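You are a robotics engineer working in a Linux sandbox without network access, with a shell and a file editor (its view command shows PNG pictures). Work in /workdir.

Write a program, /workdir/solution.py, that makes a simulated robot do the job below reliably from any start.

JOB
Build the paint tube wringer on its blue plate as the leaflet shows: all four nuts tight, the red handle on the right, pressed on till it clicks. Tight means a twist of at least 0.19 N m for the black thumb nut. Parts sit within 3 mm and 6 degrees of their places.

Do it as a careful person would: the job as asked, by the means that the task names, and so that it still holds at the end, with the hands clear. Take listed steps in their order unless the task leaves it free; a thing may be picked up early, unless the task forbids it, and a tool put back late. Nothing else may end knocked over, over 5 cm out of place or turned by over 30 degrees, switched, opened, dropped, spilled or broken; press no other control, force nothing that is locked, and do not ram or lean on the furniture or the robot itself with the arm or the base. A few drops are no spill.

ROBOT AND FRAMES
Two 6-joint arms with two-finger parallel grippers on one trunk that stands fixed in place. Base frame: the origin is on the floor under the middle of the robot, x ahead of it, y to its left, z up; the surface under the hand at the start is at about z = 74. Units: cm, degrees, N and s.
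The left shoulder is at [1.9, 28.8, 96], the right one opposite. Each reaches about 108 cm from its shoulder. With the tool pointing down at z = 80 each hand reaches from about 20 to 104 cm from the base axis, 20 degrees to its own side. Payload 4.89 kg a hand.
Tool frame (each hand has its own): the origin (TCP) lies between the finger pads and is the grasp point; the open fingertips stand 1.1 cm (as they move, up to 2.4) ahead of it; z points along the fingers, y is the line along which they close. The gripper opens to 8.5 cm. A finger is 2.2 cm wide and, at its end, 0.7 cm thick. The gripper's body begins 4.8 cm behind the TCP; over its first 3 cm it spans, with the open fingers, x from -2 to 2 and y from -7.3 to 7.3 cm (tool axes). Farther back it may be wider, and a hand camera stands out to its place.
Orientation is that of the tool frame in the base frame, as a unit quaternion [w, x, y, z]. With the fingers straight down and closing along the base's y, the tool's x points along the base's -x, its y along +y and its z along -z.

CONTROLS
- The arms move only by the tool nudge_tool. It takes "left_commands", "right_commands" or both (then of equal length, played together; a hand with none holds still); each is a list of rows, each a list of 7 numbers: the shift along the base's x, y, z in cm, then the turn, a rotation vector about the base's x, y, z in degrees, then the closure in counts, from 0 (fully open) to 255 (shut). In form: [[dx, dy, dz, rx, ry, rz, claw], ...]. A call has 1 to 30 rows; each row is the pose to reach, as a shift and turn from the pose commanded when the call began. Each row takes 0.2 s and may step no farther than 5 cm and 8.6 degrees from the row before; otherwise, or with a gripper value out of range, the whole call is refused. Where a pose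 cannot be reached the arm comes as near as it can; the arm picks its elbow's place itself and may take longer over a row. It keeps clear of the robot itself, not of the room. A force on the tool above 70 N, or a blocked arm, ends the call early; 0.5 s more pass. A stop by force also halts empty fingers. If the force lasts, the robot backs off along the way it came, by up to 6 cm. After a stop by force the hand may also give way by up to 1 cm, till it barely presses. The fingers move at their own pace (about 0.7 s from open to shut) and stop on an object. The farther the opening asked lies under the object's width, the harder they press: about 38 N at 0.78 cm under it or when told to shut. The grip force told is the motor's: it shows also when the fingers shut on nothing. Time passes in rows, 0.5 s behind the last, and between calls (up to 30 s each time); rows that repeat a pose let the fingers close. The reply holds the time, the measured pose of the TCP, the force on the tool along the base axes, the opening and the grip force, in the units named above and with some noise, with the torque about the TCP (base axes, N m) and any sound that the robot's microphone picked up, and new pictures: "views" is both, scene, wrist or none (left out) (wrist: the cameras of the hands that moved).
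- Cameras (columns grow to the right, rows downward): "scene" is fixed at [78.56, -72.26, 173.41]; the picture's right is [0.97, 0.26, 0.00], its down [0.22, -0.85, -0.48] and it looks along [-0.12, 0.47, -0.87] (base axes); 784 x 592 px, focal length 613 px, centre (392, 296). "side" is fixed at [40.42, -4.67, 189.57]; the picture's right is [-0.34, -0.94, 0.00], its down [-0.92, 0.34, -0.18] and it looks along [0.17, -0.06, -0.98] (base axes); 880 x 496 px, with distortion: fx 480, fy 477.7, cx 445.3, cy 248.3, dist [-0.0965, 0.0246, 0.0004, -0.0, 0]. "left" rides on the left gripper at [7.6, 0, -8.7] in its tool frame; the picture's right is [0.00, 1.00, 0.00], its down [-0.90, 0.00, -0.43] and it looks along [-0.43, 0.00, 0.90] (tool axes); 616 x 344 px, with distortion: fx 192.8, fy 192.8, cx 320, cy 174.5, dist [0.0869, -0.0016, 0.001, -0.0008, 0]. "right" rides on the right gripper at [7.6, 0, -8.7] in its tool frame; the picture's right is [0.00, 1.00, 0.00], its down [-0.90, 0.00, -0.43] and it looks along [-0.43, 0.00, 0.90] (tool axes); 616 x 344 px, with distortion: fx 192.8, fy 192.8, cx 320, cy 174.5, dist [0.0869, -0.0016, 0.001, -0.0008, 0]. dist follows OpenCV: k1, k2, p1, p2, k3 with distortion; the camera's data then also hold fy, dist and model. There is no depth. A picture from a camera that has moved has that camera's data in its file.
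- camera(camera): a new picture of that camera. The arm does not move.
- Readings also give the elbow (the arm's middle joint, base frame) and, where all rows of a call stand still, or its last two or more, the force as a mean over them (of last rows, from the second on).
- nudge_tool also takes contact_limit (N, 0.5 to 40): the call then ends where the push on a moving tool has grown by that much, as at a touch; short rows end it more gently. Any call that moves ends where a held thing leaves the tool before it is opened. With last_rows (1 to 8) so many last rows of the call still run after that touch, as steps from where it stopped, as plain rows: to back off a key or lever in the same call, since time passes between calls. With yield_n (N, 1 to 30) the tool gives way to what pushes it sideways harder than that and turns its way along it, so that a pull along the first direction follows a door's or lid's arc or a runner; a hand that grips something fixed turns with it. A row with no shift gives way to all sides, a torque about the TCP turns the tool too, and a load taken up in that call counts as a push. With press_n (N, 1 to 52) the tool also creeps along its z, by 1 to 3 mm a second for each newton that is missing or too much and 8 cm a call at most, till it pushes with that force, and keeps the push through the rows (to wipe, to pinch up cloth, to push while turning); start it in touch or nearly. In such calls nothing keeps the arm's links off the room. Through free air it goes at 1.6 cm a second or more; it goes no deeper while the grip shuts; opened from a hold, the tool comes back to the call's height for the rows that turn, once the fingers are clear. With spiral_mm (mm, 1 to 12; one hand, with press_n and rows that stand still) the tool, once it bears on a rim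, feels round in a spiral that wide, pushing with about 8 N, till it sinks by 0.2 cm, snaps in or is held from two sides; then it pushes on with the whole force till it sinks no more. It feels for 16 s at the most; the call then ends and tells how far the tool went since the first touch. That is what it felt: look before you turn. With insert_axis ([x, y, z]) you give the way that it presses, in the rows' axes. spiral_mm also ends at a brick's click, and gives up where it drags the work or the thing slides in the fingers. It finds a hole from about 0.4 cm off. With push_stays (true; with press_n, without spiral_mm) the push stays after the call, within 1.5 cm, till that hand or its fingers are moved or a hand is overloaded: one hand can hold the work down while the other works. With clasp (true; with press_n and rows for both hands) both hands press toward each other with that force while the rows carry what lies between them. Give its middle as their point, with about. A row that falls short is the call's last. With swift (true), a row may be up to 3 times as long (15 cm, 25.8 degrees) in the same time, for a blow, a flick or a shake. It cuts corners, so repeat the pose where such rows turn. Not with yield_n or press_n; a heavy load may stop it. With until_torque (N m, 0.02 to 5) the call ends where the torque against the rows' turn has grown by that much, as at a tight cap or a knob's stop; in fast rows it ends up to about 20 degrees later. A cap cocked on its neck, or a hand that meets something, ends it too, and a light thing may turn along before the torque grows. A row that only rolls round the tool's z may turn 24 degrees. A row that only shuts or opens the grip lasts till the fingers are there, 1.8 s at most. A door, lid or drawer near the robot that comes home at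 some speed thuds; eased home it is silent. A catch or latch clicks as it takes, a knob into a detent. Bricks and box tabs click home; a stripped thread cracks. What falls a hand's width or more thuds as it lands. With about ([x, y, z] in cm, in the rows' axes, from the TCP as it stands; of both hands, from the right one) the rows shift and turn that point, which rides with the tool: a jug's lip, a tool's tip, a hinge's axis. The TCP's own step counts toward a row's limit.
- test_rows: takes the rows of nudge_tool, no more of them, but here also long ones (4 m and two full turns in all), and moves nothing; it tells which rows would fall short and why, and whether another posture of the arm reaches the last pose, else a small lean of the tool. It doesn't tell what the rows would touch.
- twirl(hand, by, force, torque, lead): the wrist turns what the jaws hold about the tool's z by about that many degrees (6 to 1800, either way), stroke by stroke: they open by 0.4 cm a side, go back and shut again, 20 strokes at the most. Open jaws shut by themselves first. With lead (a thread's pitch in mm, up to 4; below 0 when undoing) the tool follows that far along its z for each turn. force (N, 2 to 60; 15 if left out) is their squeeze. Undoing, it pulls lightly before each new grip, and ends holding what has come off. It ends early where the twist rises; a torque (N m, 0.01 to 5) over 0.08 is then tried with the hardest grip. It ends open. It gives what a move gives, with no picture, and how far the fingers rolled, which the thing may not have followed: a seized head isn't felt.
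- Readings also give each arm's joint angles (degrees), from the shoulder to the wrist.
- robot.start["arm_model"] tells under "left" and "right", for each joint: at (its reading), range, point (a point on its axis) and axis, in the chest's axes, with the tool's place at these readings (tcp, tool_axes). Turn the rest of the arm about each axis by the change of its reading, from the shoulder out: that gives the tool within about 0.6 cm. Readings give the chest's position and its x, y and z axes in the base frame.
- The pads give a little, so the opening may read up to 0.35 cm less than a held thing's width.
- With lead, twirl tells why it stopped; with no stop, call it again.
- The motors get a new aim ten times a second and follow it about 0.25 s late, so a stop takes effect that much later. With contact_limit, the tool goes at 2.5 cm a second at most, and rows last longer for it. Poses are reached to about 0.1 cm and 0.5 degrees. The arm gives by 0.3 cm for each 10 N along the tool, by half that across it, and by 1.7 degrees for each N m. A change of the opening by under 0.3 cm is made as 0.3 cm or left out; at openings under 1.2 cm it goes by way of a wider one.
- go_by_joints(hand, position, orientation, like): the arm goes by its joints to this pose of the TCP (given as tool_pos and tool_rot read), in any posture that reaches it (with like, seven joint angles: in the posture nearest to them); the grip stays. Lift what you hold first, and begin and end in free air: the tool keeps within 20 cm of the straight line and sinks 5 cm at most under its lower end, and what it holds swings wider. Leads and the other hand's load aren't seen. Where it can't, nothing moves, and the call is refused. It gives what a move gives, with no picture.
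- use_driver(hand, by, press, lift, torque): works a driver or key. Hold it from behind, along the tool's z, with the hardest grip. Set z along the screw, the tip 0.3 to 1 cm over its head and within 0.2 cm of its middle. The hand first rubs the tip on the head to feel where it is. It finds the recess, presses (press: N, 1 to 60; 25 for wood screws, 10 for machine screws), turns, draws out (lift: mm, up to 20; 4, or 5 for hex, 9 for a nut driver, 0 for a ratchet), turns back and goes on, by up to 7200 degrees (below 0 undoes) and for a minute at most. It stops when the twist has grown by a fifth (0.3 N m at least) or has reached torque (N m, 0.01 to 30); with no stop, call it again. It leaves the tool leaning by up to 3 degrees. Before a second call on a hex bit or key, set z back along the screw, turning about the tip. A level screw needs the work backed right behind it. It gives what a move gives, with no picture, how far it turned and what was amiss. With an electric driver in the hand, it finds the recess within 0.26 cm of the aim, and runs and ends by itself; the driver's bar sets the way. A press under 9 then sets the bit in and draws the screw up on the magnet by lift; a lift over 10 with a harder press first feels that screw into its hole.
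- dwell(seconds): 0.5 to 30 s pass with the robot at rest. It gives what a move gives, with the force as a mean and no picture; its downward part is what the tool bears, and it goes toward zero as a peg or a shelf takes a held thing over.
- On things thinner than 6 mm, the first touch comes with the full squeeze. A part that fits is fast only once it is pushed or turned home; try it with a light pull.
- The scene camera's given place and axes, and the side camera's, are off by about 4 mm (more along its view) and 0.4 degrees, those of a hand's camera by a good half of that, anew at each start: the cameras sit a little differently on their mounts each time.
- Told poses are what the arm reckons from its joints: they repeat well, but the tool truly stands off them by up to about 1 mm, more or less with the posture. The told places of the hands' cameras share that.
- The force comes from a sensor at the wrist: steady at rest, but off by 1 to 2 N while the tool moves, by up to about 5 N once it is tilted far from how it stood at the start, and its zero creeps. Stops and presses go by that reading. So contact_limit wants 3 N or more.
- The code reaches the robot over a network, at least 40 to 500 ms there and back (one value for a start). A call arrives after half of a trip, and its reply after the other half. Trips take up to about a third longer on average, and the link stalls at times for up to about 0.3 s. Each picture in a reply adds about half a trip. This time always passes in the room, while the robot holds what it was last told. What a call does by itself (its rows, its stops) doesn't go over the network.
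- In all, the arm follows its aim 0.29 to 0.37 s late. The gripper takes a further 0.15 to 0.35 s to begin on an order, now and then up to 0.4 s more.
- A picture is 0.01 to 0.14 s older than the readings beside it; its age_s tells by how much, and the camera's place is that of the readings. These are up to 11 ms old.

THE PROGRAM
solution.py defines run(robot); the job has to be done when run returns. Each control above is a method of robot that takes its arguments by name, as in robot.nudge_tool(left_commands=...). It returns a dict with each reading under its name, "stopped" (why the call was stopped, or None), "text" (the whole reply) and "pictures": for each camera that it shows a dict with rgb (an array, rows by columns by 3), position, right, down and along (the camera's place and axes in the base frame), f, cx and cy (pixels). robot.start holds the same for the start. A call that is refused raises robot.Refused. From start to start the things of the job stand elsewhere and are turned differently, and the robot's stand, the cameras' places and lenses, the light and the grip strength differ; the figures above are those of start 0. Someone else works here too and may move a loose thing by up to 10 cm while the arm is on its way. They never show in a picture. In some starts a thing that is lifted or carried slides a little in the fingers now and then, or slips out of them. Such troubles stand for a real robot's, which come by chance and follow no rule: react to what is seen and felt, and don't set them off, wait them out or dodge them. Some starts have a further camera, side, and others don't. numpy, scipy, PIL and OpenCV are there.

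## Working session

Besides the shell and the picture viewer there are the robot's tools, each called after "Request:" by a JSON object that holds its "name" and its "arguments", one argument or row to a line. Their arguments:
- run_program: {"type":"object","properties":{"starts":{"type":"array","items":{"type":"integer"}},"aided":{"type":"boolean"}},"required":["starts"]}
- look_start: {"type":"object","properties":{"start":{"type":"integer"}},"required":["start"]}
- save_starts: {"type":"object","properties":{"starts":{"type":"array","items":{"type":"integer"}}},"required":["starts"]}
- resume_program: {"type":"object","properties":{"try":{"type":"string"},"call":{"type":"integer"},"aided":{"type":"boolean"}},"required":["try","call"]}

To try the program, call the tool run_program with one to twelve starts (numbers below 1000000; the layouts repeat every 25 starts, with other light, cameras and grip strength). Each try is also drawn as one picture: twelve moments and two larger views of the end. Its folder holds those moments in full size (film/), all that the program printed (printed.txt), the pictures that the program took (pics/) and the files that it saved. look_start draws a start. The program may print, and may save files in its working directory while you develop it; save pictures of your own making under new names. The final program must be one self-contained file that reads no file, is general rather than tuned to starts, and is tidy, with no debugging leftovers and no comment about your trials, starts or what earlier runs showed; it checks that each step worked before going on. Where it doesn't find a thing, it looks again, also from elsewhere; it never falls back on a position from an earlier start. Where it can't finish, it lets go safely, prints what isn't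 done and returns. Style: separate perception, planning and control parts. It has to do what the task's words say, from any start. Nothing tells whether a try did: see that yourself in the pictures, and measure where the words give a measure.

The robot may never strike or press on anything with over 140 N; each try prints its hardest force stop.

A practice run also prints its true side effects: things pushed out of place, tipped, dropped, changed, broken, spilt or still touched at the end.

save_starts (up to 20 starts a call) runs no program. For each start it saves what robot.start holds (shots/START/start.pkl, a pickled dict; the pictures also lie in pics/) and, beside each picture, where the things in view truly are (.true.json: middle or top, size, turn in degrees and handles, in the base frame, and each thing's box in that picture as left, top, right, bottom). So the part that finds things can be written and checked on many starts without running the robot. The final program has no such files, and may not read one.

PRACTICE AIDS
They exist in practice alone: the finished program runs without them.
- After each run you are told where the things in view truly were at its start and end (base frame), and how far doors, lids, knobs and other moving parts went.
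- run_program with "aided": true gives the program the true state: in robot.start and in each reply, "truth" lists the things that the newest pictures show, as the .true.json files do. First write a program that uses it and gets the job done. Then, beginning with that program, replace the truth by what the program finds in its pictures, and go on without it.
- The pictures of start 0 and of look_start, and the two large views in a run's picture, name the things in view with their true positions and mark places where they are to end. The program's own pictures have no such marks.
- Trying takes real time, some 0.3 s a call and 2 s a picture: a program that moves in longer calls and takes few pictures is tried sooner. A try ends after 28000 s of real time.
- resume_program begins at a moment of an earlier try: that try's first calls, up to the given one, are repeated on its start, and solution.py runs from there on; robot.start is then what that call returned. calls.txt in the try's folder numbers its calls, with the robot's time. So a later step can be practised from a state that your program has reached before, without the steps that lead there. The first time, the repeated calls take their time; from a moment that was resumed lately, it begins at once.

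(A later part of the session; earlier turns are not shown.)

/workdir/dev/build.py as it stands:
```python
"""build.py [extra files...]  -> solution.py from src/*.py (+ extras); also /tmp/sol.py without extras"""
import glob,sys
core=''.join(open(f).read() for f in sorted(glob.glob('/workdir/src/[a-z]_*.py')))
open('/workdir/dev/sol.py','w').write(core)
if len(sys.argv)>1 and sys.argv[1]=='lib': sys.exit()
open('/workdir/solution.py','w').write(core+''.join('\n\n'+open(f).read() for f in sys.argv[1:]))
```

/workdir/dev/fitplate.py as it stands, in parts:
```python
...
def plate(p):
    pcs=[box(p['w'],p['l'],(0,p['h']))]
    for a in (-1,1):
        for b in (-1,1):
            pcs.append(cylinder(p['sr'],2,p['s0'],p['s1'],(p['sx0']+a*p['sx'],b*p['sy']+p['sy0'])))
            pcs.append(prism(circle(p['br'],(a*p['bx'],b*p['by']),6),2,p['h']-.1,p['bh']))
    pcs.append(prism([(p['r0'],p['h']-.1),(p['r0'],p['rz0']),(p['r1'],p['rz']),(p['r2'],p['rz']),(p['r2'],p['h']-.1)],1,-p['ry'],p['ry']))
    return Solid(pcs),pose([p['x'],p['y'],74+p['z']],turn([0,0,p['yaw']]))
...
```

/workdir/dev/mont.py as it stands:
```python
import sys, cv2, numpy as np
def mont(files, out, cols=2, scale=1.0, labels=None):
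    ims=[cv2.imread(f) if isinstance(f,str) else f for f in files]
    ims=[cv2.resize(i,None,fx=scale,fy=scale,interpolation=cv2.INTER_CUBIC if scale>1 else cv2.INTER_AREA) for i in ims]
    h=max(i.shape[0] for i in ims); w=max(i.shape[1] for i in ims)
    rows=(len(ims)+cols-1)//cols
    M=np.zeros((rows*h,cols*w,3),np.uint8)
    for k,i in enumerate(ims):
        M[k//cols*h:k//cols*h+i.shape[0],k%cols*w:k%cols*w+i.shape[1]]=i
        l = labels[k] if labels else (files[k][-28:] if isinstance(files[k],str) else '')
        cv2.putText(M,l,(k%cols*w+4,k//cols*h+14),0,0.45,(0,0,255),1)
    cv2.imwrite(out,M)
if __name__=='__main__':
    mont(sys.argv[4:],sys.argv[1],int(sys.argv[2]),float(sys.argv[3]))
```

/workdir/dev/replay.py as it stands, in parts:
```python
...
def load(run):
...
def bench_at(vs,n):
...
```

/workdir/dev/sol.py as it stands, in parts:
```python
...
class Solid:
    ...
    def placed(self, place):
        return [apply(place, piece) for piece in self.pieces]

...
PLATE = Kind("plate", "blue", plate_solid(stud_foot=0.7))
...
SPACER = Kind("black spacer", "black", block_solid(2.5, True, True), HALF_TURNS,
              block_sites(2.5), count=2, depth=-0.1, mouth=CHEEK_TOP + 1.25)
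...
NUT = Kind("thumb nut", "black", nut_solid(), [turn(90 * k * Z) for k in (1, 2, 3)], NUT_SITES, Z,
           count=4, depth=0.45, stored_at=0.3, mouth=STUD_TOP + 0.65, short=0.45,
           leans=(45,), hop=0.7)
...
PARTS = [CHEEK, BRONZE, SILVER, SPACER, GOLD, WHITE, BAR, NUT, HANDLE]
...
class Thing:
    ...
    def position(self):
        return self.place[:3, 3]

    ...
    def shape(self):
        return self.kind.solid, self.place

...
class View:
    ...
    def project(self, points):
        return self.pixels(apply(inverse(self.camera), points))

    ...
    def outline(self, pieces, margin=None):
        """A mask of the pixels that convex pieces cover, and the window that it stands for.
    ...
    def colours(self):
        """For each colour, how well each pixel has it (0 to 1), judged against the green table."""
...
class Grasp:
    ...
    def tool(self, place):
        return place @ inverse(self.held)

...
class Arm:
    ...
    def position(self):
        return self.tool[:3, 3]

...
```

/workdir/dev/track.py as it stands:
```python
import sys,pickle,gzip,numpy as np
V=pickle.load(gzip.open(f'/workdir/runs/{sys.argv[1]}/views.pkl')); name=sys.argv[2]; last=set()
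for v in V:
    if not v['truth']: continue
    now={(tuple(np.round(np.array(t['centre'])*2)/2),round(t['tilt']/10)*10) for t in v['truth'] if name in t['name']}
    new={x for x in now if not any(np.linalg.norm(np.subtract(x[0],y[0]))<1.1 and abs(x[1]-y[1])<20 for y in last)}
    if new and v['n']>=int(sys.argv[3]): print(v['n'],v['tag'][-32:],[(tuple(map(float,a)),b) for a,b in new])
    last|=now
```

```bash
cd /workdir && export OMP_NUM_THREADS=1 && python dev/build.py lib && cat dev/tools.py | head -50 && python dev/track.py 018_start82 "black thumb" 700 | tail; grep -n "TROUBLE\|DROP" runs/018_start82/trace.txt | tail -20
```

```text
import sys,pickle,json,glob,os,time
sys.path.insert(0,'/workdir/dev')
from sol import *
import sol
from mont import mont
np.set_printoptions(precision=3,suppress=True,linewidth=170)
def draw(v,items,k=4,crop=None,pad=12,gamma=.75,size=None,covers=()):
    us=[seen_edges(v,S,inverse(v.camera)@T,covers)[1] for S,T in items]
    u=np.vstack(us) if us else np.zeros((0,2))
    if crop is None:
        a=np.vstack([v.project(apply(T,S.corners)) for S,T in items]).clip(0,v.size-1)
        crop=[*np.maximum(a.min(0)-pad,0).astype(int),*(a.max(0)+pad).astype(int)]
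    im=(255*(v.rgb[crop[1]:crop[3],crop[0]:crop[2],::-1]/255.)**gamma).astype(np.uint8)
    if size: k=size/max(im.shape)
    im=cv2.resize(im,None,fx=k,fy=k,interpolation=cv2.INTER_CUBIC)
    for p in u: cv2.circle(im,tuple(np.round(((p-crop[:2]+.5)*k-.5)*16).astype(int)),12,(255,0,255),-1,cv2.LINE_AA,4)
    return im
def p6(T): return np.r_[T[:3,3],turn_vector(T[:3,:3])].round(2)
SETS=[25,28,30,32,40,44,26,29,35,47,48,38]
def survey(s):
    log,th=pickle.load(open(f'/workdir/runs/007_start{s}/log.pkl','rb'))
    vs=[]
    for tag,side,pic,p,w in log:
        v=View.from_hand(pic,p,CAMERA_MOUNT,w); v.tag,v.side=tag,side; vs.append(v)
    return vs,th
def bgr(v): return v.rgb[...,::-1].copy()
NAMES={CHEEK:'wringer cheek',BRONZE:'bronze',SPACER:'black spacer',WHITE:'white',SILVER:'silver',GOLD:'gold',BAR:'red bridge',NUT:'black thumb',HANDLE:'red wind'}
def kind_of(t): return [k for k,n in NAMES.items() if t['name'].startswith(n)][0]
def true_poses(th):
    out=[]
    gold=[t for t in th if 'gold' in t['name']]
    for t in th:
        k=kind_of(t); T=pose(t['centre'],turn((t['yaw']+90)*Z))
        if k in (SILVER,GOLD):
            T=pose(t['centre'],turn((gold[0]['yaw']-140)*Z))@pose((0,.85*(k is GOLD),0))
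        out.append((k,T,t))
    return out
def ortho(v,T,w,l,z,res=.04,grid=True,gamma=.7):
    xs=np.arange(-w/2,w/2,res); ys=np.arange(-l/2,l/2,res)
    P=np.stack(np.broadcast_arrays(xs[None,:],-ys[:,None],z),-1)
    im=sample(v.rgb,v.project(apply(T,P)),cv2.INTER_CUBIC)[...,::-1]
    im=(255*(im/255.)**gamma).astype(np.uint8).copy()
    if grid:
        for x in range(-int(w/2),int(w/2)+1):
            for y in range(-int(l/2),int(l/2)+1): cv2.circle(im,(int((x+w/2)/res),int((l/2-y)/res)),2 if x%5 or y%5 else 3,(255,0,0) if x%5 or y%5 else (0,0,255),-1)
    return im
713 find>inspect>look_from [((81.0, -29.5, 82.5), 0)]
731 find>look_around>look_from [((61.5, -43.0, 75.5), 0)]
954 wer_into>line_up>allow_for_slide [((76.0, -18.5, 85.5), 0)]
970 find>inspect>look_from [((76.0, -18.5, 82.5), 0)]
129:   ! TROUBLE it has slipped out of the fingers
188:   ! TROUBLE it is no longer where it was
224:   ! DROP bronze block
228:   ! TROUBLE it has slipped out of the fingers
335:   ! DROP bronze block
339:   ! TROUBLE it has slipped out of the fingers
593:   ! TROUBLE it has slipped out of the fingers
624:   ! DROP gold roller
628:   ! TROUBLE it has slipped out of the fingers
723:   ! DROP white block
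727:   ! TROUBLE it has slipped out of the fingers
932:   ! DROP thumb nut
936:   ! TROUBLE it has slipped out of the fingers
1059:   ! DROP thumb nut
1063:   ! TROUBLE it has slipped out of the fingers
1310:   ! TROUBLE it lies where the fingers cannot take it
1321:   ! TROUBLE it lies where the fingers cannot take it
1332:   ! TROUBLE it lies where the fingers cannot take it
1343:   ! TROUBLE it lies where the fingers cannot take it
1890:   ! TROUBLE no thumb nut is to be seen
```

```bash
cd /workdir && cat > /tmp/n82.py <<'E'
import sys; sys.path.insert(0,'/workdir/dev')
from replay import *
vs=load('018_start82')
for v in vs:
    if v.n>=800:
        ts=[t for t in (v.truth or []) if 'black thumb' in t['name']]
        print(v.n,v.tag[-50:],v.tool[:3,3].round(1),[(np.round(t['centre'],1).tolist(),t['tilt']) for t in ts if t['centre'][2]<80])
E
OMP_NUM_THREADS=1 timeout 300 python -u /tmp/n82.py | head -70
```

```text
800 find>look_around>look_from [ 82.6 -33.   89. ] [([73.0, -31.0, 75.6], 17), ([61.3, -43.0, 75.4], 0)]
803 find>inspect>look_from [ 73.8 -28.1  84.4] [([73.0, -31.0, 75.6], 17), ([61.3, -43.0, 75.4], 0)]
806 find>inspect>look_from [ 73.8 -28.   84.4] [([73.0, -31.0, 75.6], 17), ([61.3, -43.0, 75.4], 0)]
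808 find>look_around>look_from [ 73.8 -28.   89. ] [([73.0, -31.0, 75.6], 17), ([61.3, -43.0, 75.4], 0)]
810 find>look_around>look_from [ 73.8 -28.   89. ] [([73.0, -31.0, 75.6], 17), ([61.3, -43.0, 75.4], 0)]
812 find>look_around>look_from [ 73.8 -28.   89. ] [([73.0, -31.0, 75.6], 17), ([61.3, -43.0, 75.4], 0)]
815 find>inspect>look_from [ 84.1 -10.8  83.2] [([73.0, -31.0, 75.6], 17), ([61.3, -43.0, 75.4], 0)]
817 find>inspect>look_from [ 84.1 -10.8  83.1] [([73.0, -31.0, 75.6], 17), ([61.3, -43.0, 75.4], 0)]
819 find>look_around>look_from [ 84.  -10.8  89. ] [([73.0, -31.0, 75.6], 17), ([61.3, -43.0, 75.4], 0)]
821 find>look_around>look_from [ 84.  -10.7  89. ] [([73.0, -31.0, 75.6], 17), ([61.3, -43.0, 75.4], 0)]
823 find>look_around>look_from [ 84.  -10.8  89. ] [([73.0, -31.0, 75.6], 17), ([61.3, -43.0, 75.4], 0)]
826 find>inspect>look_from [ 74.5 -27.3  86.2] [([73.0, -31.0, 75.6], 17), ([61.3, -43.0, 75.4], 0)]
828 find>inspect>look_from [ 74.5 -27.4  86.2] [([73.0, -31.0, 75.6], 17), ([61.3, -43.0, 75.4], 0)]
830 find>look_around>look_from [ 74.5 -27.4  89.1] [([73.0, -31.0, 75.6], 17), ([61.3, -43.0, 75.4], 0)]
832 find>look_around>look_from [ 74.5 -27.4  89.1] [([73.0, -31.0, 75.6], 17), ([61.3, -43.0, 75.4], 0)]
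834 find>look_around>look_from [ 74.5 -27.4  89.1] [([73.0, -31.0, 75.6], 17), ([61.3, -43.0, 75.4], 0)]
837 find>inspect>look_from [ 82.5 -12.4  84.8] [([73.0, -31.0, 75.6], 17), ([61.3, -43.0, 75.4], 0)]
840 find>inspect>look_from [ 82.4 -12.4  84.8] [([73.0, -31.0, 75.6], 17), ([61.3, -43.0, 75.4], 0)]
843 find>survey>look_from [49. 20. 97.] [([73.0, -31.0, 75.6], 17), ([61.3, -43.0, 75.4], 0)]
845 find>survey>look_from [60.  20.  96.9] [([73.0, -31.0, 75.6], 17), ([61.3, -43.0, 75.4], 0)]
847 find>survey>look_from [72. 20. 97.] [([73.0, -31.0, 75.6], 17), ([61.3, -43.0, 75.4], 0)]
849 find>survey>look_from [82. 20. 97.] [([73.0, -31.0, 75.6], 17), ([61.3, -43.0, 75.4], 0)]
852 find>survey>look_from [ 49.  -13.1  97. ] [([73.0, -31.0, 75.6], 17), ([61.3, -43.0, 75.4], 0)]
854 find>survey>look_from [ 60.  -12.9  97. ] [([73.0, -31.0, 75.6], 17), ([61.3, -43.0, 75.4], 0)]
856 find>survey>look_from [ 72. -13.  97.] [([73.0, -31.0, 75.6], 17), ([61.3, -43.0, 75.4], 0)]
858 find>survey>look_from [ 81.9 -13.   97. ] [([73.0, -31.0, 75.6], 17), ([61.3, -43.0, 75.4], 0)]
860 find>survey>look_from [ 82.1 -46.   97. ] [([73.0, -31.0, 75.6], 17), ([61.3, -43.0, 75.4], 0)]
862 find>survey>look_from [ 72. -46.  97.] [([73.0, -31.0, 75.6], 17), ([61.3, -43.0, 75.4], 0)]
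864 find>survey>look_from [ 60. -46.  97.] [([73.0, -31.0, 75.6], 17), ([61.3, -43.0, 75.4], 0)]
866 find>survey>look_from [ 49.  -46.   96.9] [([73.0, -31.0, 75.6], 17), ([61.3, -43.0, 75.4], 0)]
868 find>look_around>look_from [ 82.5 -12.4  89.1] [([73.0, -31.0, 75.6], 17), ([61.3, -43.0, 75.4], 0)]
870 find>look_around>look_from [ 82.4 -12.4  89.1] [([73.0, -31.0, 75.6], 17), ([61.3, -43.0, 75.4], 0)]
872 find>look_around>look_from [ 82.4 -12.4  89. ] [([73.0, -31.0, 75.6], 17), ([61.3, -43.0, 75.4], 0)]
875 find>inspect>look_from [ 71.3 -29.7  85.8] [([73.0, -31.0, 75.6], 17), ([61.3, -43.0, 75.4], 0)]
878 find>inspect>look_from [ 71.3 -29.7  85.8] [([73.0, -31.0, 75.6], 17), ([61.3, -43.0, 75.4], 0)]
880 find>look_around>look_from [ 71.4 -29.7  89.1] [([73.0, -31.0, 75.6], 17), ([61.3, -43.0, 75.4], 0)]
882 find>look_around>look_from [ 71.2 -29.6  89. ] [([73.0, -31.0, 75.6], 17), ([61.3, -43.0, 75.4], 0)]
884 find>look_around>look_from [ 71.4 -29.8  89. ] [([73.0, -31.0, 75.6], 17), ([61.3, -43.0, 75.4], 0)]
887 find>inspect>look_from [ 84.2 -12.8  85.6] [([73.0, -31.0, 75.6], 17), ([61.3, -43.0, 75.4], 0)]
889 find>inspect>look_from [ 84.2 -12.9  85.5] [([73.0, -31.0, 75.6], 17), ([61.3, -43.0, 75.4], 0)]
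891 find>look_around>look_from [ 84.2 -12.8  89. ] [([73.0, -31.0, 75.6], 17), ([61.3, -43.0, 75.4], 0)]
893 find>look_around>look_from [ 84.2 -12.8  89.1] [([73.0, -31.0, 75.6], 17), ([61.3, -43.0, 75.4], 0)]
895 find>look_around>look_from [ 84.2 -12.8  89. ] [([73.0, -31.0, 75.6], 17), ([61.3, -43.0, 75.4], 0)]
898 find>inspect>look_from [ 65.6 -39.6  83.3] [([73.0, -31.0, 75.6], 17), ([61.3, -43.0, 75.4], 0)]
900 find>inspect>look_from [ 65.7 -39.6  83.3] [([73.0, -31.0, 75.6], 17), ([61.3, -43.0, 75.4], 0)]
902 find>look_around>look_from [ 65.7 -39.6  89. ] [([73.0, -31.0, 75.6], 17), ([61.3, -43.0, 75.4], 0)]
904 find>look_around>look_from [ 65.6 -39.6  89. ] [([73.0, -31.0, 75.6], 17), ([61.3, -43.0, 75.4], 0)]
906 find>look_around>look_from [ 65.7 -39.6  89.1] [([73.0, -31.0, 75.6], 17), ([61.3, -43.0, 75.4], 0)]
908 find>inspect>look_from [ 77.1 -21.9  88.4] [([73.0, -31.0, 75.6], 17), ([61.3, -43.0, 75.4], 0)]
910 find>inspect>look_from [ 77.1 -21.8  88.4] [([73.0, -31.0, 75.6], 17), ([61.3, -43.0, 75.4], 0)]
913 find>inspect>look_from [ 77.2 -22.2  87.8] [([73.0, -31.0, 75.6], 17), ([61.3, -43.0, 75.4], 0)]
915 find>inspect>look_from [ 77.3 -22.2  87.8] [([73.0, -31.0, 75.6], 17), ([61.3, -43.0, 75.4], 0)]
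918 find>inspect>look_from [ 77.2 -22.   87.9] [([73.0, -31.0, 75.6], 17), ([61.3, -43.0, 75.4], 0)]
920 find>inspect>look_from [ 77.2 -22.   87.9] [([73.0, -31.0, 75.6], 17), ([61.3, -43.0, 75.4], 0)]
923 find>inspect>look_from [ 77.2 -22.3  87.8] [([73.0, -31.0, 75.6], 17), ([61.3, -43.0, 75.4], 0)]
925 find>inspect>look_from [ 77.2 -22.3  87.9] [([73.0, -31.0, 75.6], 17), ([61.3, -43.0, 75.4], 0)]
928 find>inspect>look_from [ 77.3 -22.3  87.6] [([73.0, -31.0, 75.6], 17), ([61.3, -43.0, 75.4], 0)]
930 find>inspect>look_from [ 77.3 -22.3  87.5] [([73.0, -31.0, 75.6], 17), ([61.3, -43.0, 75.4], 0)]
932 find>look_around>look_from [ 77.3 -22.3  89. ] [([73.0, -31.0, 75.6], 17), ([61.3, -43.0, 75.4], 0)]
934 find>look_around>look_from [ 77.3 -22.3  89.1] [([73.0, -31.0, 75.6], 17), ([61.3, -43.0, 75.4], 0)]
936 find>look_around>look_from [ 77.3 -22.3  89.1] [([73.0, -31.0, 75.6], 17), ([61.3, -43.0, 75.4], 0)]
939 find>inspect>look_from [ 61.3 -43.   83.5] [([73.0, -31.0, 75.6], 17), ([61.3, -43.0, 75.4], 0)]
941 find>inspect>look_from [ 61.3 -43.   83.5] [([73.0, -31.0, 75.6], 17), ([61.3, -43.0, 75.4], 0)]
945 fetch>pick_up [ 61.2 -43.1  82. ] [([73.0, -31.0, 75.6], 17), ([61.3, -43.0, 75.4], 0)]
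951 fetch>pick_up [ 61.4 -43.   78. ] [([73.0, -31.0, 75.6], 17), ([61.3, -43.0, 75.4], 0)]
954 fit>lower_into>line_up>allow_for_slide [ 76.  -18.7  87.9] [([73.0, -31.0, 75.6], 17)]
970 find>inspect>look_from [ 59.9 -43.9  82.5] [([73.0, -31.0, 75.6], 17)]
972 find>inspect>look_from [ 59.9 -43.9  82.5] [([73.0, -31.0, 75.6], 17)]
974 find>look_around>look_from [ 59.8 -43.9  89. ] [([73.0, -31.0, 75.6], 17)]
976 find>look_around>look_from [ 59.8 -43.8  89. ] [([73.0, -31.0, 75.6], 17)]Traceback (most recent call last):
  File "/tmp/n82.py", line 7, in <module>
    print(v.n,v.tag[-50:],v.tool[:3,3].round(1),[(np.round(t['centre'],1).tolist(),t['tilt']) for t in ts if t['centre'][2]<80])
    ~~~~~^^^^^^^^^^^^^^^^^^^^^^^^^^^^^^^^^^^^^^^^^^^^^^^^^^^^^^^^^^^^^^^^^^^^^^^^^^^^^^^^^^^^^^^^^^^^^^^^^^^^^^^^^^^^^^^^^^^^^^^
BrokenPipeError: [Errno 32] Broken pipe
```

```bash
cd /workdir && grep -n "= locate\|= search\|      thumb" runs/018_start82/trace.txt | awk -F: '$1>1060 && $1<1350' | cut -c1-190 | head -60
cat > /tmp/n82.py <<'E'
import sys; sys.path.insert(0,'/workdir/dev')
from replay import *
vs=load('018_start82')
ims=[]
for n in (803,806,826,830,832,875,878,880):
    v=[v for v in vs if v.n==n][0]
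    u=v.project(np.array([73,-31,75.65])).astype(int)
    x0,y0=np.clip(u-(50,40),0,None)
    sl=np.s_[y0:y0+80,x0:x0+100]
    row=[(255*(v.rgb[sl][...,::-1]/255.)**.6).astype(np.uint8)]+[cv2.cvtColor((v.colours[c][sl]*255).astype(np.uint8),cv2.COLOR_GRAY2BGR) for c in ('black','blue')]
    row=[cv2.resize(cv2.copyMakeBorder(r,0,80-r.shape[0],0,100-r.shape[1],cv2.BORDER_CONSTANT),None,fx=2,fy=2,interpolation=cv2.INTER_NEAREST) for r in row]
    ims.append(np.hstack(row))
cv2.imwrite('/workdir/v/n82c.png',np.vstack([np.hstack(ims[i:i+2]) for i in range(0,8,2)]))
E
OMP_NUM_THREADS=1 timeout 300 python -u /tmp/n82.py
```

```text
1072:   = search 
1073:      thumb nut [ 61.28 -43.05  75.54   0.    -0.     0.  ] tilt0 sc0.80 ev128 TRUE-[ 0.02  0.05 -0.14] tilt 0
1074:      thumb nut [ 87.53  -6.91  75.37 -31.14  86.03  31.14] tilt90 sc0.41 ev0 TRUE-[ -6.43 -11.79   7.33] tilt 0 cpu2.3
1080:   = locate thumb nut [ 87.53  -6.91  75.37 -31.14  86.03  31.14] tilt90 sc0.00 ev-0 TRUE-[ -6.43 -11.79   7.33] tilt 0 cpu1.8
1087:   = search 
1088:      thumb nut [ 61.28 -43.05  75.54   0.    -0.     0.  ] tilt0 sc0.80 ev128 TRUE-[ 0.02  0.05 -0.14] tilt 0
1089:      thumb nut [ 72.35 -31.04  77.    82.28  59.84 -82.28] tilt90 sc0.40 ev-1 TRUE-[ 0.65  0.04 -1.4 ] tilt 17 cpu4.3
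1097:   = locate thumb nut [ 72.38 -31.71  75.6   17.53 -61.96  -3.34] tilt64 sc0.37 ev7 TRUE-[ 0.62  0.71 -0.  ] tilt 17 cpu3.2
1104:   = search 
1105:      thumb nut [ 61.28 -43.05  75.54   0.    -0.     0.  ] tilt0 sc0.80 ev128 TRUE-[ 0.02  0.05 -0.14] tilt 0
1106:      thumb nut [ 82.74 -13.96  79.42  82.44  59.71 -82.44] tilt90 sc0.52 ev6 TRUE-[-1.64 -4.74  3.28] tilt 0 cpu2.7
1111:   = locate thumb nut [ 82.99 -14.1   79.42  82.49  59.67 -82.49] tilt90 sc0.00 ev-0 TRUE-[-1.89 -4.6   3.28] tilt 0 cpu1.7
1118:   = search 
1119:      thumb nut [ 61.28 -43.05  75.54   0.    -0.     0.  ] tilt0 sc0.80 ev128 TRUE-[ 0.02  0.05 -0.14] tilt 0
1120:      thumb nut [ 76.14 -26.91  79.94 -13.15  89.3   13.15] tilt90 sc0.37 ev-8 TRUE-[ 4.96 -2.39  2.76] tilt 0 cpu6.8
1125:   = locate thumb nut [ 76.19 -27.29  79.07  -2.26  39.17  -0.43] tilt39 sc0.44 ev8 TRUE-[-3.19 -3.71 -3.47] tilt 17 cpu3.2
1132:   = search 
1133:      thumb nut [ 61.28 -43.05  75.54   0.    -0.     0.  ] tilt0 sc0.80 ev128 TRUE-[ 0.02  0.05 -0.14] tilt 0
1134:      thumb nut [  83.33  -10.27   74.22 -123.74    7.41  123.74] tilt90 sc0.43 ev4 TRUE-[-2.23 -8.43  8.48] tilt 0 cpu4.1
1140:   = locate thumb nut [  83.33  -10.27   74.22 -123.74    7.41  123.74] tilt90 sc0.00 ev-0 TRUE-[-2.23 -8.43  8.48] tilt 0 cpu2.0
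1147:   = search 
1148:      thumb nut [ 61.28 -43.05  75.54   0.    -0.     0.  ] tilt0 sc0.80 ev128 TRUE-[ 0.02  0.05 -0.14] tilt 0
1149:      thumb nut [ 82.6  -33.06  79.19  -0.     0.     0.27] tilt0 sc0.52 ev-1 TRUE-[-1.5   3.76  3.51] tilt 0 cpu6.1
1154:   = locate thumb nut [ 82.98 -33.15  79.21  60.65  50.81   7.8 ] tilt79 sc0.04 ev-4 TRUE-[-1.88  3.85  3.49] tilt 0 cpu1.7
1161:   = search 
1162:      thumb nut [ 61.28 -43.05  75.54   0.    -0.     0.  ] tilt0 sc0.80 ev128 TRUE-[ 0.02  0.05 -0.14] tilt 0
1163:      thumb nut [ 73.78 -28.04  76.41  89.91  -4.68  -4.68] tilt90 sc0.30 ev-8 TRUE-[-0.78 -2.96 -0.81] tilt 17 cpu6.3
1170:   = locate thumb nut [ 74.2  -27.88  76.93  89.86   5.79   5.79] tilt90 sc0.19 ev-5 TRUE-[-1.2  -3.12 -1.33] tilt 17 cpu1.6
1177:   = search 
1178:      thumb nut [ 61.28 -43.05  75.54   0.    -0.     0.  ] tilt0 sc0.80 ev128 TRUE-[ 0.02  0.05 -0.14] tilt 0
1179:      thumb nut [  84.04  -10.78   75.15 -107.78   33.17  107.78] tilt90 sc0.44 ev2 TRUE-[-2.94 -7.92  7.55] tilt 0 cpu3.3
1185:   = locate thumb nut [  84.04  -10.78   75.15 -107.78   33.17  107.78] tilt90 sc0.00 ev-0 TRUE-[-2.94 -7.92  7.55] tilt 0 cpu1.8
1192:   = search 
1193:      thumb nut [ 61.28 -43.05  75.54   0.    -0.     0.  ] tilt0 sc0.80 ev128 TRUE-[ 0.02  0.05 -0.14] tilt 0
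1194:      thumb nut [ 74.48 -27.36  78.24  83.41  58.91 -83.41] tilt90 sc0.37 ev-12 TRUE-[-1.48 -3.64 -2.64] tilt 17 cpu5.1
1200:   = locate thumb nut [ 74.38 -27.18  78.54  94.5   48.66 -94.5 ] tilt90 sc0.00 ev-0 TRUE-[-1.38 -3.82 -2.94] tilt 17 cpu1.7
1207:   = search 
1208:      thumb nut [ 61.28 -43.05  75.54   0.    -0.     0.  ] tilt0 sc0.80 ev128 TRUE-[ 0.02  0.05 -0.14] tilt 0
1209:      thumb nut [ 82.43 -12.42  76.83 -18.11 179.09   0.  ] tilt180 sc0.51 ev8 TRUE-[-1.33 -6.28  5.87] tilt 0 cpu3.3
1216:   = locate thumb nut [ 82.79 -11.98  76.48 -14.87 176.85   5.75] tilt176 sc0.00 ev-0 TRUE-[-1.69 -6.72  6.22] tilt 0 cpu1.7
1243:   = search 
1244:      thumb nut [ 61.28 -43.05  75.54   0.    -0.     0.  ] tilt0 sc0.80 ev128 TRUE-[ 0.02  0.05 -0.14] tilt 0
1245:      thumb nut [ 71.31 -29.7   77.78  71.41  65.86  65.86] tilt90 sc0.41 ev25 TRUE-[ 1.69 -1.3  -2.18] tilt 17 cpu20.2
1252:   = search 
1253:      thumb nut [ 61.28 -43.05  75.54   0.    -0.     0.  ] tilt0 sc0.80 ev128 TRUE-[ 0.02  0.05 -0.14] tilt 0
1254:      thumb nut [ 71.31 -29.7   77.78  71.41  65.86  65.86] tilt90 sc0.41 ev25 TRUE-[ 1.69 -1.3  -2.18] tilt 17 cpu5.3
1261:   = locate thumb nut [ 71.12 -29.83  78.46  99.17  76.55  69.01] tilt112 sc0.17 ev-13 TRUE-[ 1.88 -1.17 -2.86] tilt 17 cpu1.5
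1268:   = search 
1269:      thumb nut [ 61.28 -43.05  75.54   0.    -0.     0.  ] tilt0 sc0.80 ev128 TRUE-[ 0.02  0.05 -0.14] tilt 0
1270:      thumb nut [  84.16  -12.82   77.55 -108.78   31.83  108.78] tilt90 sc0.48 ev8 TRUE-[-3.06 -5.88  5.15] tilt 0 cpu3.1
1276:   = locate thumb nut [  84.16  -12.82   77.55 -108.78   31.83  108.78] tilt90 sc0.00 ev-0 TRUE-[-3.06 -5.88  5.15] tilt 0 cpu1.9
1283:   = search 
1284:      thumb nut [ 61.28 -43.05  75.54   0.    -0.     0.  ] tilt0 sc0.80 ev128 TRUE-[ 0.02  0.05 -0.14] tilt 0
1285:      thumb nut [ 65.68 -39.61  75.29  -0.    -0.    -0.02] tilt0 sc0.33 ev2 TRUE-[-4.38 -3.39  0.11] tilt 0 cpu5.7
1291:   = locate thumb nut [ 65.61 -39.62  75.24   0.     0.    -0.03] tilt0 sc0.00 ev-0 TRUE-[-4.31 -3.38  0.16] tilt 0 cpu1.8
1298:   = search 
1299:      thumb nut [ 61.28 -43.05  75.54   0.    -0.     0.  ] tilt0 sc0.80 ev128 TRUE-[ 0.02  0.05 -0.14] tilt 0
1300:      thumb nut [  77.12  -21.84   77.93 -116.12   20.98  116.12] tilt90 sc0.52 ev19 TRUE-[3.98 3.14 4.77] tilt 0 cpu2.3
1305:   = locate thumb nut [ 77.22 -22.23  77.35  29.77 -97.42 -24.01] tilt101 sc0.67 ev35 TRUE-[3.88 3.53 5.35] tilt 0 cpu3.2
1316:   = locate thumb nut [  77.23  -22.     77.33  -23.64 -100.27   18.66] tilt102 sc0.61 ev25 TRUE-[3.87 3.3  5.37] tilt 0 cpu2.9
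```

View /workdir/v/n82c.png

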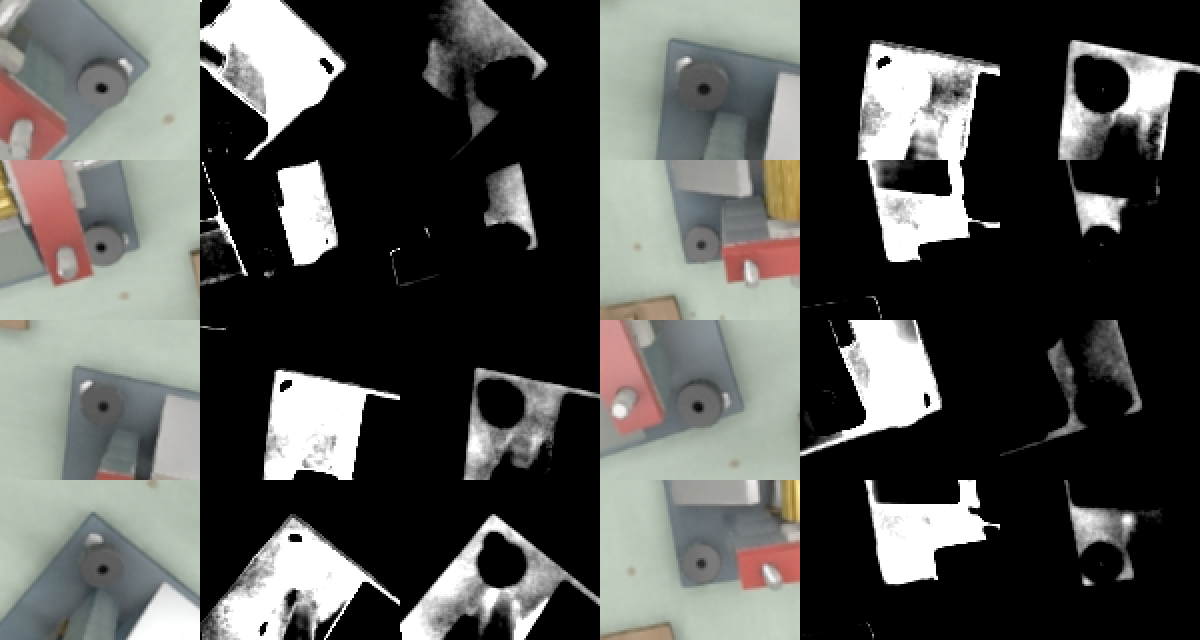

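```bash
cd /workdir && cat > /tmp/col.py <<'E'
import sys; sys.path.insert(0,'/workdir/dev')
from replay import *
def layers(v):
    log = np.log(v.smooth + 6)
    red, blue, light = log[..., 0] - log[..., 1], log[..., 2] - log[..., 1], log.mean(-1)
    free = v.hidden == 0
    table = free & (light > 4.2) & (abs(red + 0.12) < 0.17) & (abs(blue + 0.12) < 0.17)
    if table.sum() > 100:
        table &= red + blue < np.percentile((red + blue)[table], 5) + 0.06
        red, blue, light = (layer - np.median(layer[table]) for layer in (red, blue, light))
    return red,blue,light
for run in sorted(glob.glob('/workdir/runs/01[48]_*')):
    vs=load(run+'/views.pkl'); P=[];N=[];S=[]
    for v in vs:
        if not v.bench or 'inspect' not in v.tag and 'sees' not in v.tag: continue
        B=bench_at([v],v.n) ; r,b,l=layers(v)
        if 'sees' in v.tag:
            m,_=v.outline(PLATE.solid.placed(B.plate.place)[:1]); o,_=v.outline(PLATE.solid.placed(B.plate.place)[1:]+[p for t in B.fixed[1:] if t.kind in PARTS for p in t.pieces])
            m=cv2.erode(m,np.ones((5,5)))>cv2.dilate(o,np.ones((9,9)))+v.hidden
            P.append(np.c_[r[m],b[m],l[m]])
        else:
            for t in B.loose:
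                if t.kind in (NUT,SPACER) and np.linalg.norm(t.position[:2]-v.tool[:2,3])<1.5 and t.score>.6:
                    m,_=v.outline(t.pieces); m=cv2.erode(m,np.ones((7,7)))>v.hidden
                    (N if t.kind is NUT else S).append(np.c_[r[m],b[m],l[m]])
    f=lambda A:(lambda A:'%s L%.2f'%(np.percentile(A[:,1]-A[:,0],[2,10,50,90,98]).round(2),np.median(A[:,2])))(np.vstack(A)) if A else '-'
    print(run[-12:],'plate',f(P),'nut',f(N),'spacer',f(S))
E
OMP_NUM_THREADS=1 timeout 550 python -u /tmp/col.py
```

```text
/014_start84 plate [-0.13  0.13  0.2   0.26  0.29] L-0.78 nut [-0.21 -0.05 -0.01  0.01  0.03] L-1.17 spacer [-0.11 -0.06 -0.01  0.02  0.03] L-1.38
/014_start85 plate [-0.13  0.11  0.2   0.26  0.3 ] L-0.77 nut [-0.24 -0.07 -0.02  0.01  0.03] L-1.13 spacer [-0.08 -0.04 -0.01  0.01  0.03] L-1.27
/014_start86 plate [-0.15  0.11  0.19  0.25  0.3 ] L-0.72 nut [-0.3  -0.05 -0.    0.01  0.03] L-1.14 spacer [-0.06 -0.04 -0.01  0.02  0.04] L-1.24
/014_start87 plate [-0.12  0.15  0.21  0.26  0.31] L-0.73 nut [-0.66 -0.62 -0.03  0.01  0.02] L-1.12 spacer [-0.06 -0.04 -0.01  0.02  0.04] L-1.30
/014_start88 plate [-0.16  0.11  0.2   0.28  0.32] L-0.80 nut [-0.19 -0.03  0.    0.03  0.05] L-1.11 spacer [-0.05 -0.03  0.01  0.04  0.06] L-1.22
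/014_start89 plate [-0.13  0.13  0.2   0.26  0.3 ] L-0.78 nut [-0.64 -0.61 -0.01  0.01  0.02] L-0.99 spacer [-0.05 -0.03 -0.01  0.01  0.03] L-1.29
/014_start90 plate [-0.12  0.13  0.2   0.26  0.29] L-0.77 nut [-0.27 -0.07 -0.01  0.01  0.02] L-1.15 spacer [-0.05 -0.03 -0.    0.02  0.03] L-1.19
/014_start91 plate [-0.15  0.14  0.21  0.27  0.32] L-0.70 nut [-0.21 -0.05 -0.01  0.02  0.04] L-1.12 spacer [-0.06 -0.04 -0.01  0.02  0.04] L-1.31
/014_start92 plate [-0.15  0.13  0.2   0.25  0.28] L-0.77 nut [-0.12 -0.04 -0.01  0.01  0.02] L-1.15 spacer [-0.03 -0.02 -0.01  0.    0.01] L-1.29
/014_start93 plate [-0.13  0.13  0.2   0.26  0.31] L-0.75 nut [-0.15 -0.04 -0.01  0.01  0.01] L-1.15 spacer [-0.05 -0.03 -0.01  0.01  0.02] L-1.35
/014_start94 plate [-0.17  0.11  0.2   0.26  0.3 ] L-0.76 nut [-0.14 -0.03 -0.    0.02  0.03] L-1.13 spacer [-0.06 -0.03 -0.    0.02  0.03] L-1.29
/014_start95 plate [-0.11  0.14  0.2   0.27  0.32] L-0.72 nut [-0.12 -0.04 -0.01  0.    0.01] L-1.01 spacer [-0.05 -0.04 -0.02 -0.01  0.  ] L-1.39
018_start100 plate [-0.1   0.12  0.2   0.26  0.31] L-0.75 nut [-0.05 -0.02 -0.    0.02  0.03] L-1.17 spacer [-0.1  -0.04 -0.01  0.02  0.03] L-1.27
018_start101 plate [-0.14  0.12  0.21  0.27  0.31] L-0.79 nut [-0.07 -0.02  0.    0.02  0.05] L-1.10 spacer [-0.02 -0.01  0.    0.02  0.04] L-1.22
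018_start102 plate [-0.21  0.12  0.2   0.26  0.32] L-0.68 nut - spacer [-0.05 -0.03  0.    0.03  0.05] L-1.30
/018_start77 plate [-0.17  0.14  0.22  0.27  0.31] L-0.69 nut [-0.11 -0.06 -0.02  0.02  0.06] L-1.08 spacer [-0.06 -0.05 -0.02  0.01  0.02] L-1.29
/018_start78 plate [-0.18  0.12  0.2   0.25  0.3 ] L-0.71 nut [-0.26 -0.07 -0.03  0.01  0.03] L-1.15 spacer [-0.07 -0.05 -0.01  0.02  0.04] L-1.23
/018_start82 plate [-0.13  0.12  0.2   0.26  0.3 ] L-0.71 nut [-0.19 -0.04 -0.01  0.01  0.08] L-1.14 spacer [-0.03 -0.02 -0.01  0.01  0.02] L-1.35
/018_start96 plate [-0.14  0.11  0.19  0.26  0.31] L-0.72 nut [-0.2  -0.04 -0.    0.01  0.02] L-1.09 spacer [-0.05 -0.03 -0.01  0.01  0.04] L-1.23
/018_start97 plate [-0.13  0.11  0.2   0.28  0.32] L-0.74 nut [-0.1  -0.02 -0.    0.02  0.04] L-1.15 spacer [-0.05 -0.03 -0.    0.03  0.05] L-1.27
/018_start98 plate [-0.11  0.11  0.2   0.29  0.34] L-0.75 nut [-0.11 -0.03  0.01  0.05  0.09] L-1.19 spacer [-0.32 -0.05  0.    0.05  0.1 ] L-1.20
/018_start99 plate [-0.11  0.12  0.21  0.27  0.32] L-0.75 nut [-0.15 -0.03  0.01  0.03  0.07] L-1.11 spacer [-0.04 -0.02  0.01  0.04  0.07] L-1.27
```

```bash
cd /workdir && grep -n "TROUBLE\|DROP\|= locate red bar\|grasp_" runs/018_start97/trace.txt | awk -F: '$1>700' | cut -c1-200 | head -50; grep -n "calibrate" runs/018_start97/trace.txt | head -5 | cut -c1-200
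```

```text
717:   = grasp_for_seat [Grasp([  0.     0.     2.47   0.   180.     0.  ] w2.4 o3.6 seat1), [  71.      3.03   77.79   89.59 -156.12   -0.  ]] cpu0.1
759:   = grasp_for_seat [Grasp([  0.     0.     1.68 127.28 127.28   0.  ] w2.3 o3.5 seat1), [  88.82  -31.7    78.46 -122.37 -131.95    0.07]] cpu0.4
773:   ! DROP gold roller
777:   ! TROUBLE it has slipped out of the fingers
794:   = grasp_for_seat None cpu0.4
796:   = grasp_to_shift [Grasp([  2.6    0.     1.63 127.28 127.28   0.  ] w2.3 o3.5 seat0), [ 86.25 -30.04  77.86 123.38 128.61  -2.75]] cpu0.8
823:   = grasp_for_seat [Grasp([   0.      0.      1.68  127.28 -127.28    0.  ] w2.3 o3.5 seat1), [  57.2   -14.96   76.79  126.24 -128.25   -0.06]] cpu0.4
862:   = grasp_for_seat [Grasp([  0.     0.     2.37   0.   180.     0.  ] w2.4 o3.6 seat1), [  79.83    0.23   77.15  146.91 -104.     -0.  ]] cpu0.0
913:   = grasp_for_seat None cpu0.0
915:   = grasp_to_shift [Grasp([  0.     0.     2.52 169.14   0.   -61.56] w2.4 o3.6 seat0), [105.47  13.98  76.73  41.07 134.9  -14.95]] cpu0.1
944:   = grasp_for_seat [Grasp([  0.     0.     2.37   0.   180.     0.  ] w2.4 o3.6 seat1), [  73.24    2.99   77.16  -45.71 -174.1    -0.  ]] cpu0.0
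991:   = locate red bar [ 72.48 -29.78  76.16   0.    -0.     0.13] tilt0 sc0.89 ev242 TRUE-[ 0.02 -0.02 -0.06] tilt 0 cpu2.9
992:   = grasp_for_seat [Grasp([  0.     0.     1.09 127.28 127.28   0.  ] w7.6 o8.5 seat1), [ 72.48 -29.78  77.26 127.13 127.43   0.  ]] cpu0.1
1028:   = locate red bar [ 72.5  -34.58  76.14  -2.71   0.21  -0.01] tilt3 sc0.92 ev266 TRUE-[-0.   -0.02 -0.04] tilt 0 cpu2.9
1029:   = grasp_for_seat [Grasp([  0.     0.     1.09 127.28 127.28   0.  ] w7.6 o8.5 seat1), [ 72.51 -34.53  77.23 126.02 126.    -3.2 ]] cpu0.1
1042:   ! DROP red bar
1046:   ! TROUBLE it has slipped out of the fingers
1061:   = locate red bar [ 77.81 -21.54  75.4   -0.     0.     4.48] tilt0 sc0.78 ev156 TRUE-[-0.01  0.04 -0.1 ] tilt 0 cpu2.6
1062:   = grasp_for_seat None cpu0.1
1063:   = grasp_to_shift None cpu11.3
1064:   = grasp_to_shift None cpu7.6
1065:   ! TROUBLE it lies where the fingers cannot take it
1071:   = locate red bar [ 77.81 -21.51  75.39  -7.32 179.85  -0.  ] tilt0 sc0.79 ev155 TRUE-[-0.01  0.01 -0.09] tilt 0 cpu2.7
1072:   = grasp_for_seat None cpu0.1
1073:   = grasp_to_shift None cpu11.7
1074:   = grasp_to_shift None cpu8.0
1075:   ! TROUBLE it lies where the fingers cannot take it
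1081:   = locate red bar [  77.83  -21.47   75.44 -171.47   -6.96    1.97] tilt8 sc0.83 ev168 TRUE-[-0.03 -0.03 -0.14] tilt 0 cpu2.6
1082:   = grasp_for_seat None cpu0.1
1083:   = grasp_to_shift None cpu10.6
1084:   = grasp_to_shift None cpu5.3
1085:   ! TROUBLE it lies where the fingers cannot take it
1091:   = locate red bar [  77.81  -21.51   75.38   -0.     -0.   -175.53] tilt0 sc0.79 ev154 TRUE-[-0.01  0.01 -0.08] tilt 0 cpu2.5
1092:   = grasp_for_seat None cpu0.1
1093:   = grasp_to_shift None cpu10.9
1094:   = grasp_to_shift None cpu7.4
1095:   ! TROUBLE it lies where the fingers cannot take it
1101:   = locate red bar [ 77.81 -21.53  75.38 179.88   6.49  -0.  ] tilt0 sc0.80 ev161 TRUE-[-0.01  0.03 -0.08] tilt 0 cpu2.5
1102:   = grasp_for_seat None cpu0.1
1103:   = grasp_to_shift None cpu11.0
1104:   = grasp_to_shift None cpu7.0
1105:   ! TROUBLE it lies where the fingers cannot take it
1111:   = locate red bar [  77.81  -21.48   75.43    2.41   13.66 -175.24] tilt9 sc0.83 ev163 TRUE-[-0.01 -0.02 -0.13] tilt 0 cpu2.4
1112:   = grasp_for_seat None cpu0.1
1114:   = grasp_to_shift [Grasp([   0.8     0.      1.19  127.28 -127.28    0.  ] w7.6 o8.5 seat0), [  77.85  -22.46   76.49 -118.72 -127.82  -11.31]] cpu6.9
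1128:   ! TROUBLE there is no clear way for the arm
1142:   = locate red bar [ 63.01 -16.77  74.53   0.     0.    -0.56] tilt0 sc0.80 ev194 TRUE-[ 0.09 -0.03 -0.03] tilt 0 cpu2.7
1143:   = grasp_for_seat [Grasp([   0.      0.      1.09  127.28 -127.28    0.  ] w7.6 o8.5 seat1), [  63.01  -16.77   75.62 -126.66  127.9     0.  ]] cpu0.1
1182:   = grasp_for_seat [Grasp([  0.     0.     2.12   0.   180.     0.  ] w2.4 o3.6 seat1), [ 76.26 -41.65  77.68  23.49 178.46  -0.  ]] cpu0.2
1229:   = grasp_for_seat [Grasp([  0.     0.     2.12   0.   180.     0.  ] w2.4 o3.6 seat1), [  52.57  -29.     76.87   -0.   -180.      0.  ]] cpu0.2
34:   = calibrate [[  7.47  -0.05  -8.43 -20.02 -19.98  88.28], [ 77.49 -14.    73.95  -0.     0.     0.05]] cpu0.2
35:   = calibrate [[  7.42  -0.05  -8.45 -19.92 -19.91  88.3 ], [  77.49  -14.01   73.93   -0.     -0.   -179.95]] cpu0.2
42:   = calibrate [[  7.48  -0.06  -8.46 -20.05 -20.    88.28], [ 77.49 -14.    73.99  -0.     0.     0.05]] cpu0.2
43:   = calibrate [[  7.12  -0.04  -8.12 -20.13 -20.02  88.21], [ 77.49 -14.03  73.98  -0.     0.     0.04]] cpu0.1
```

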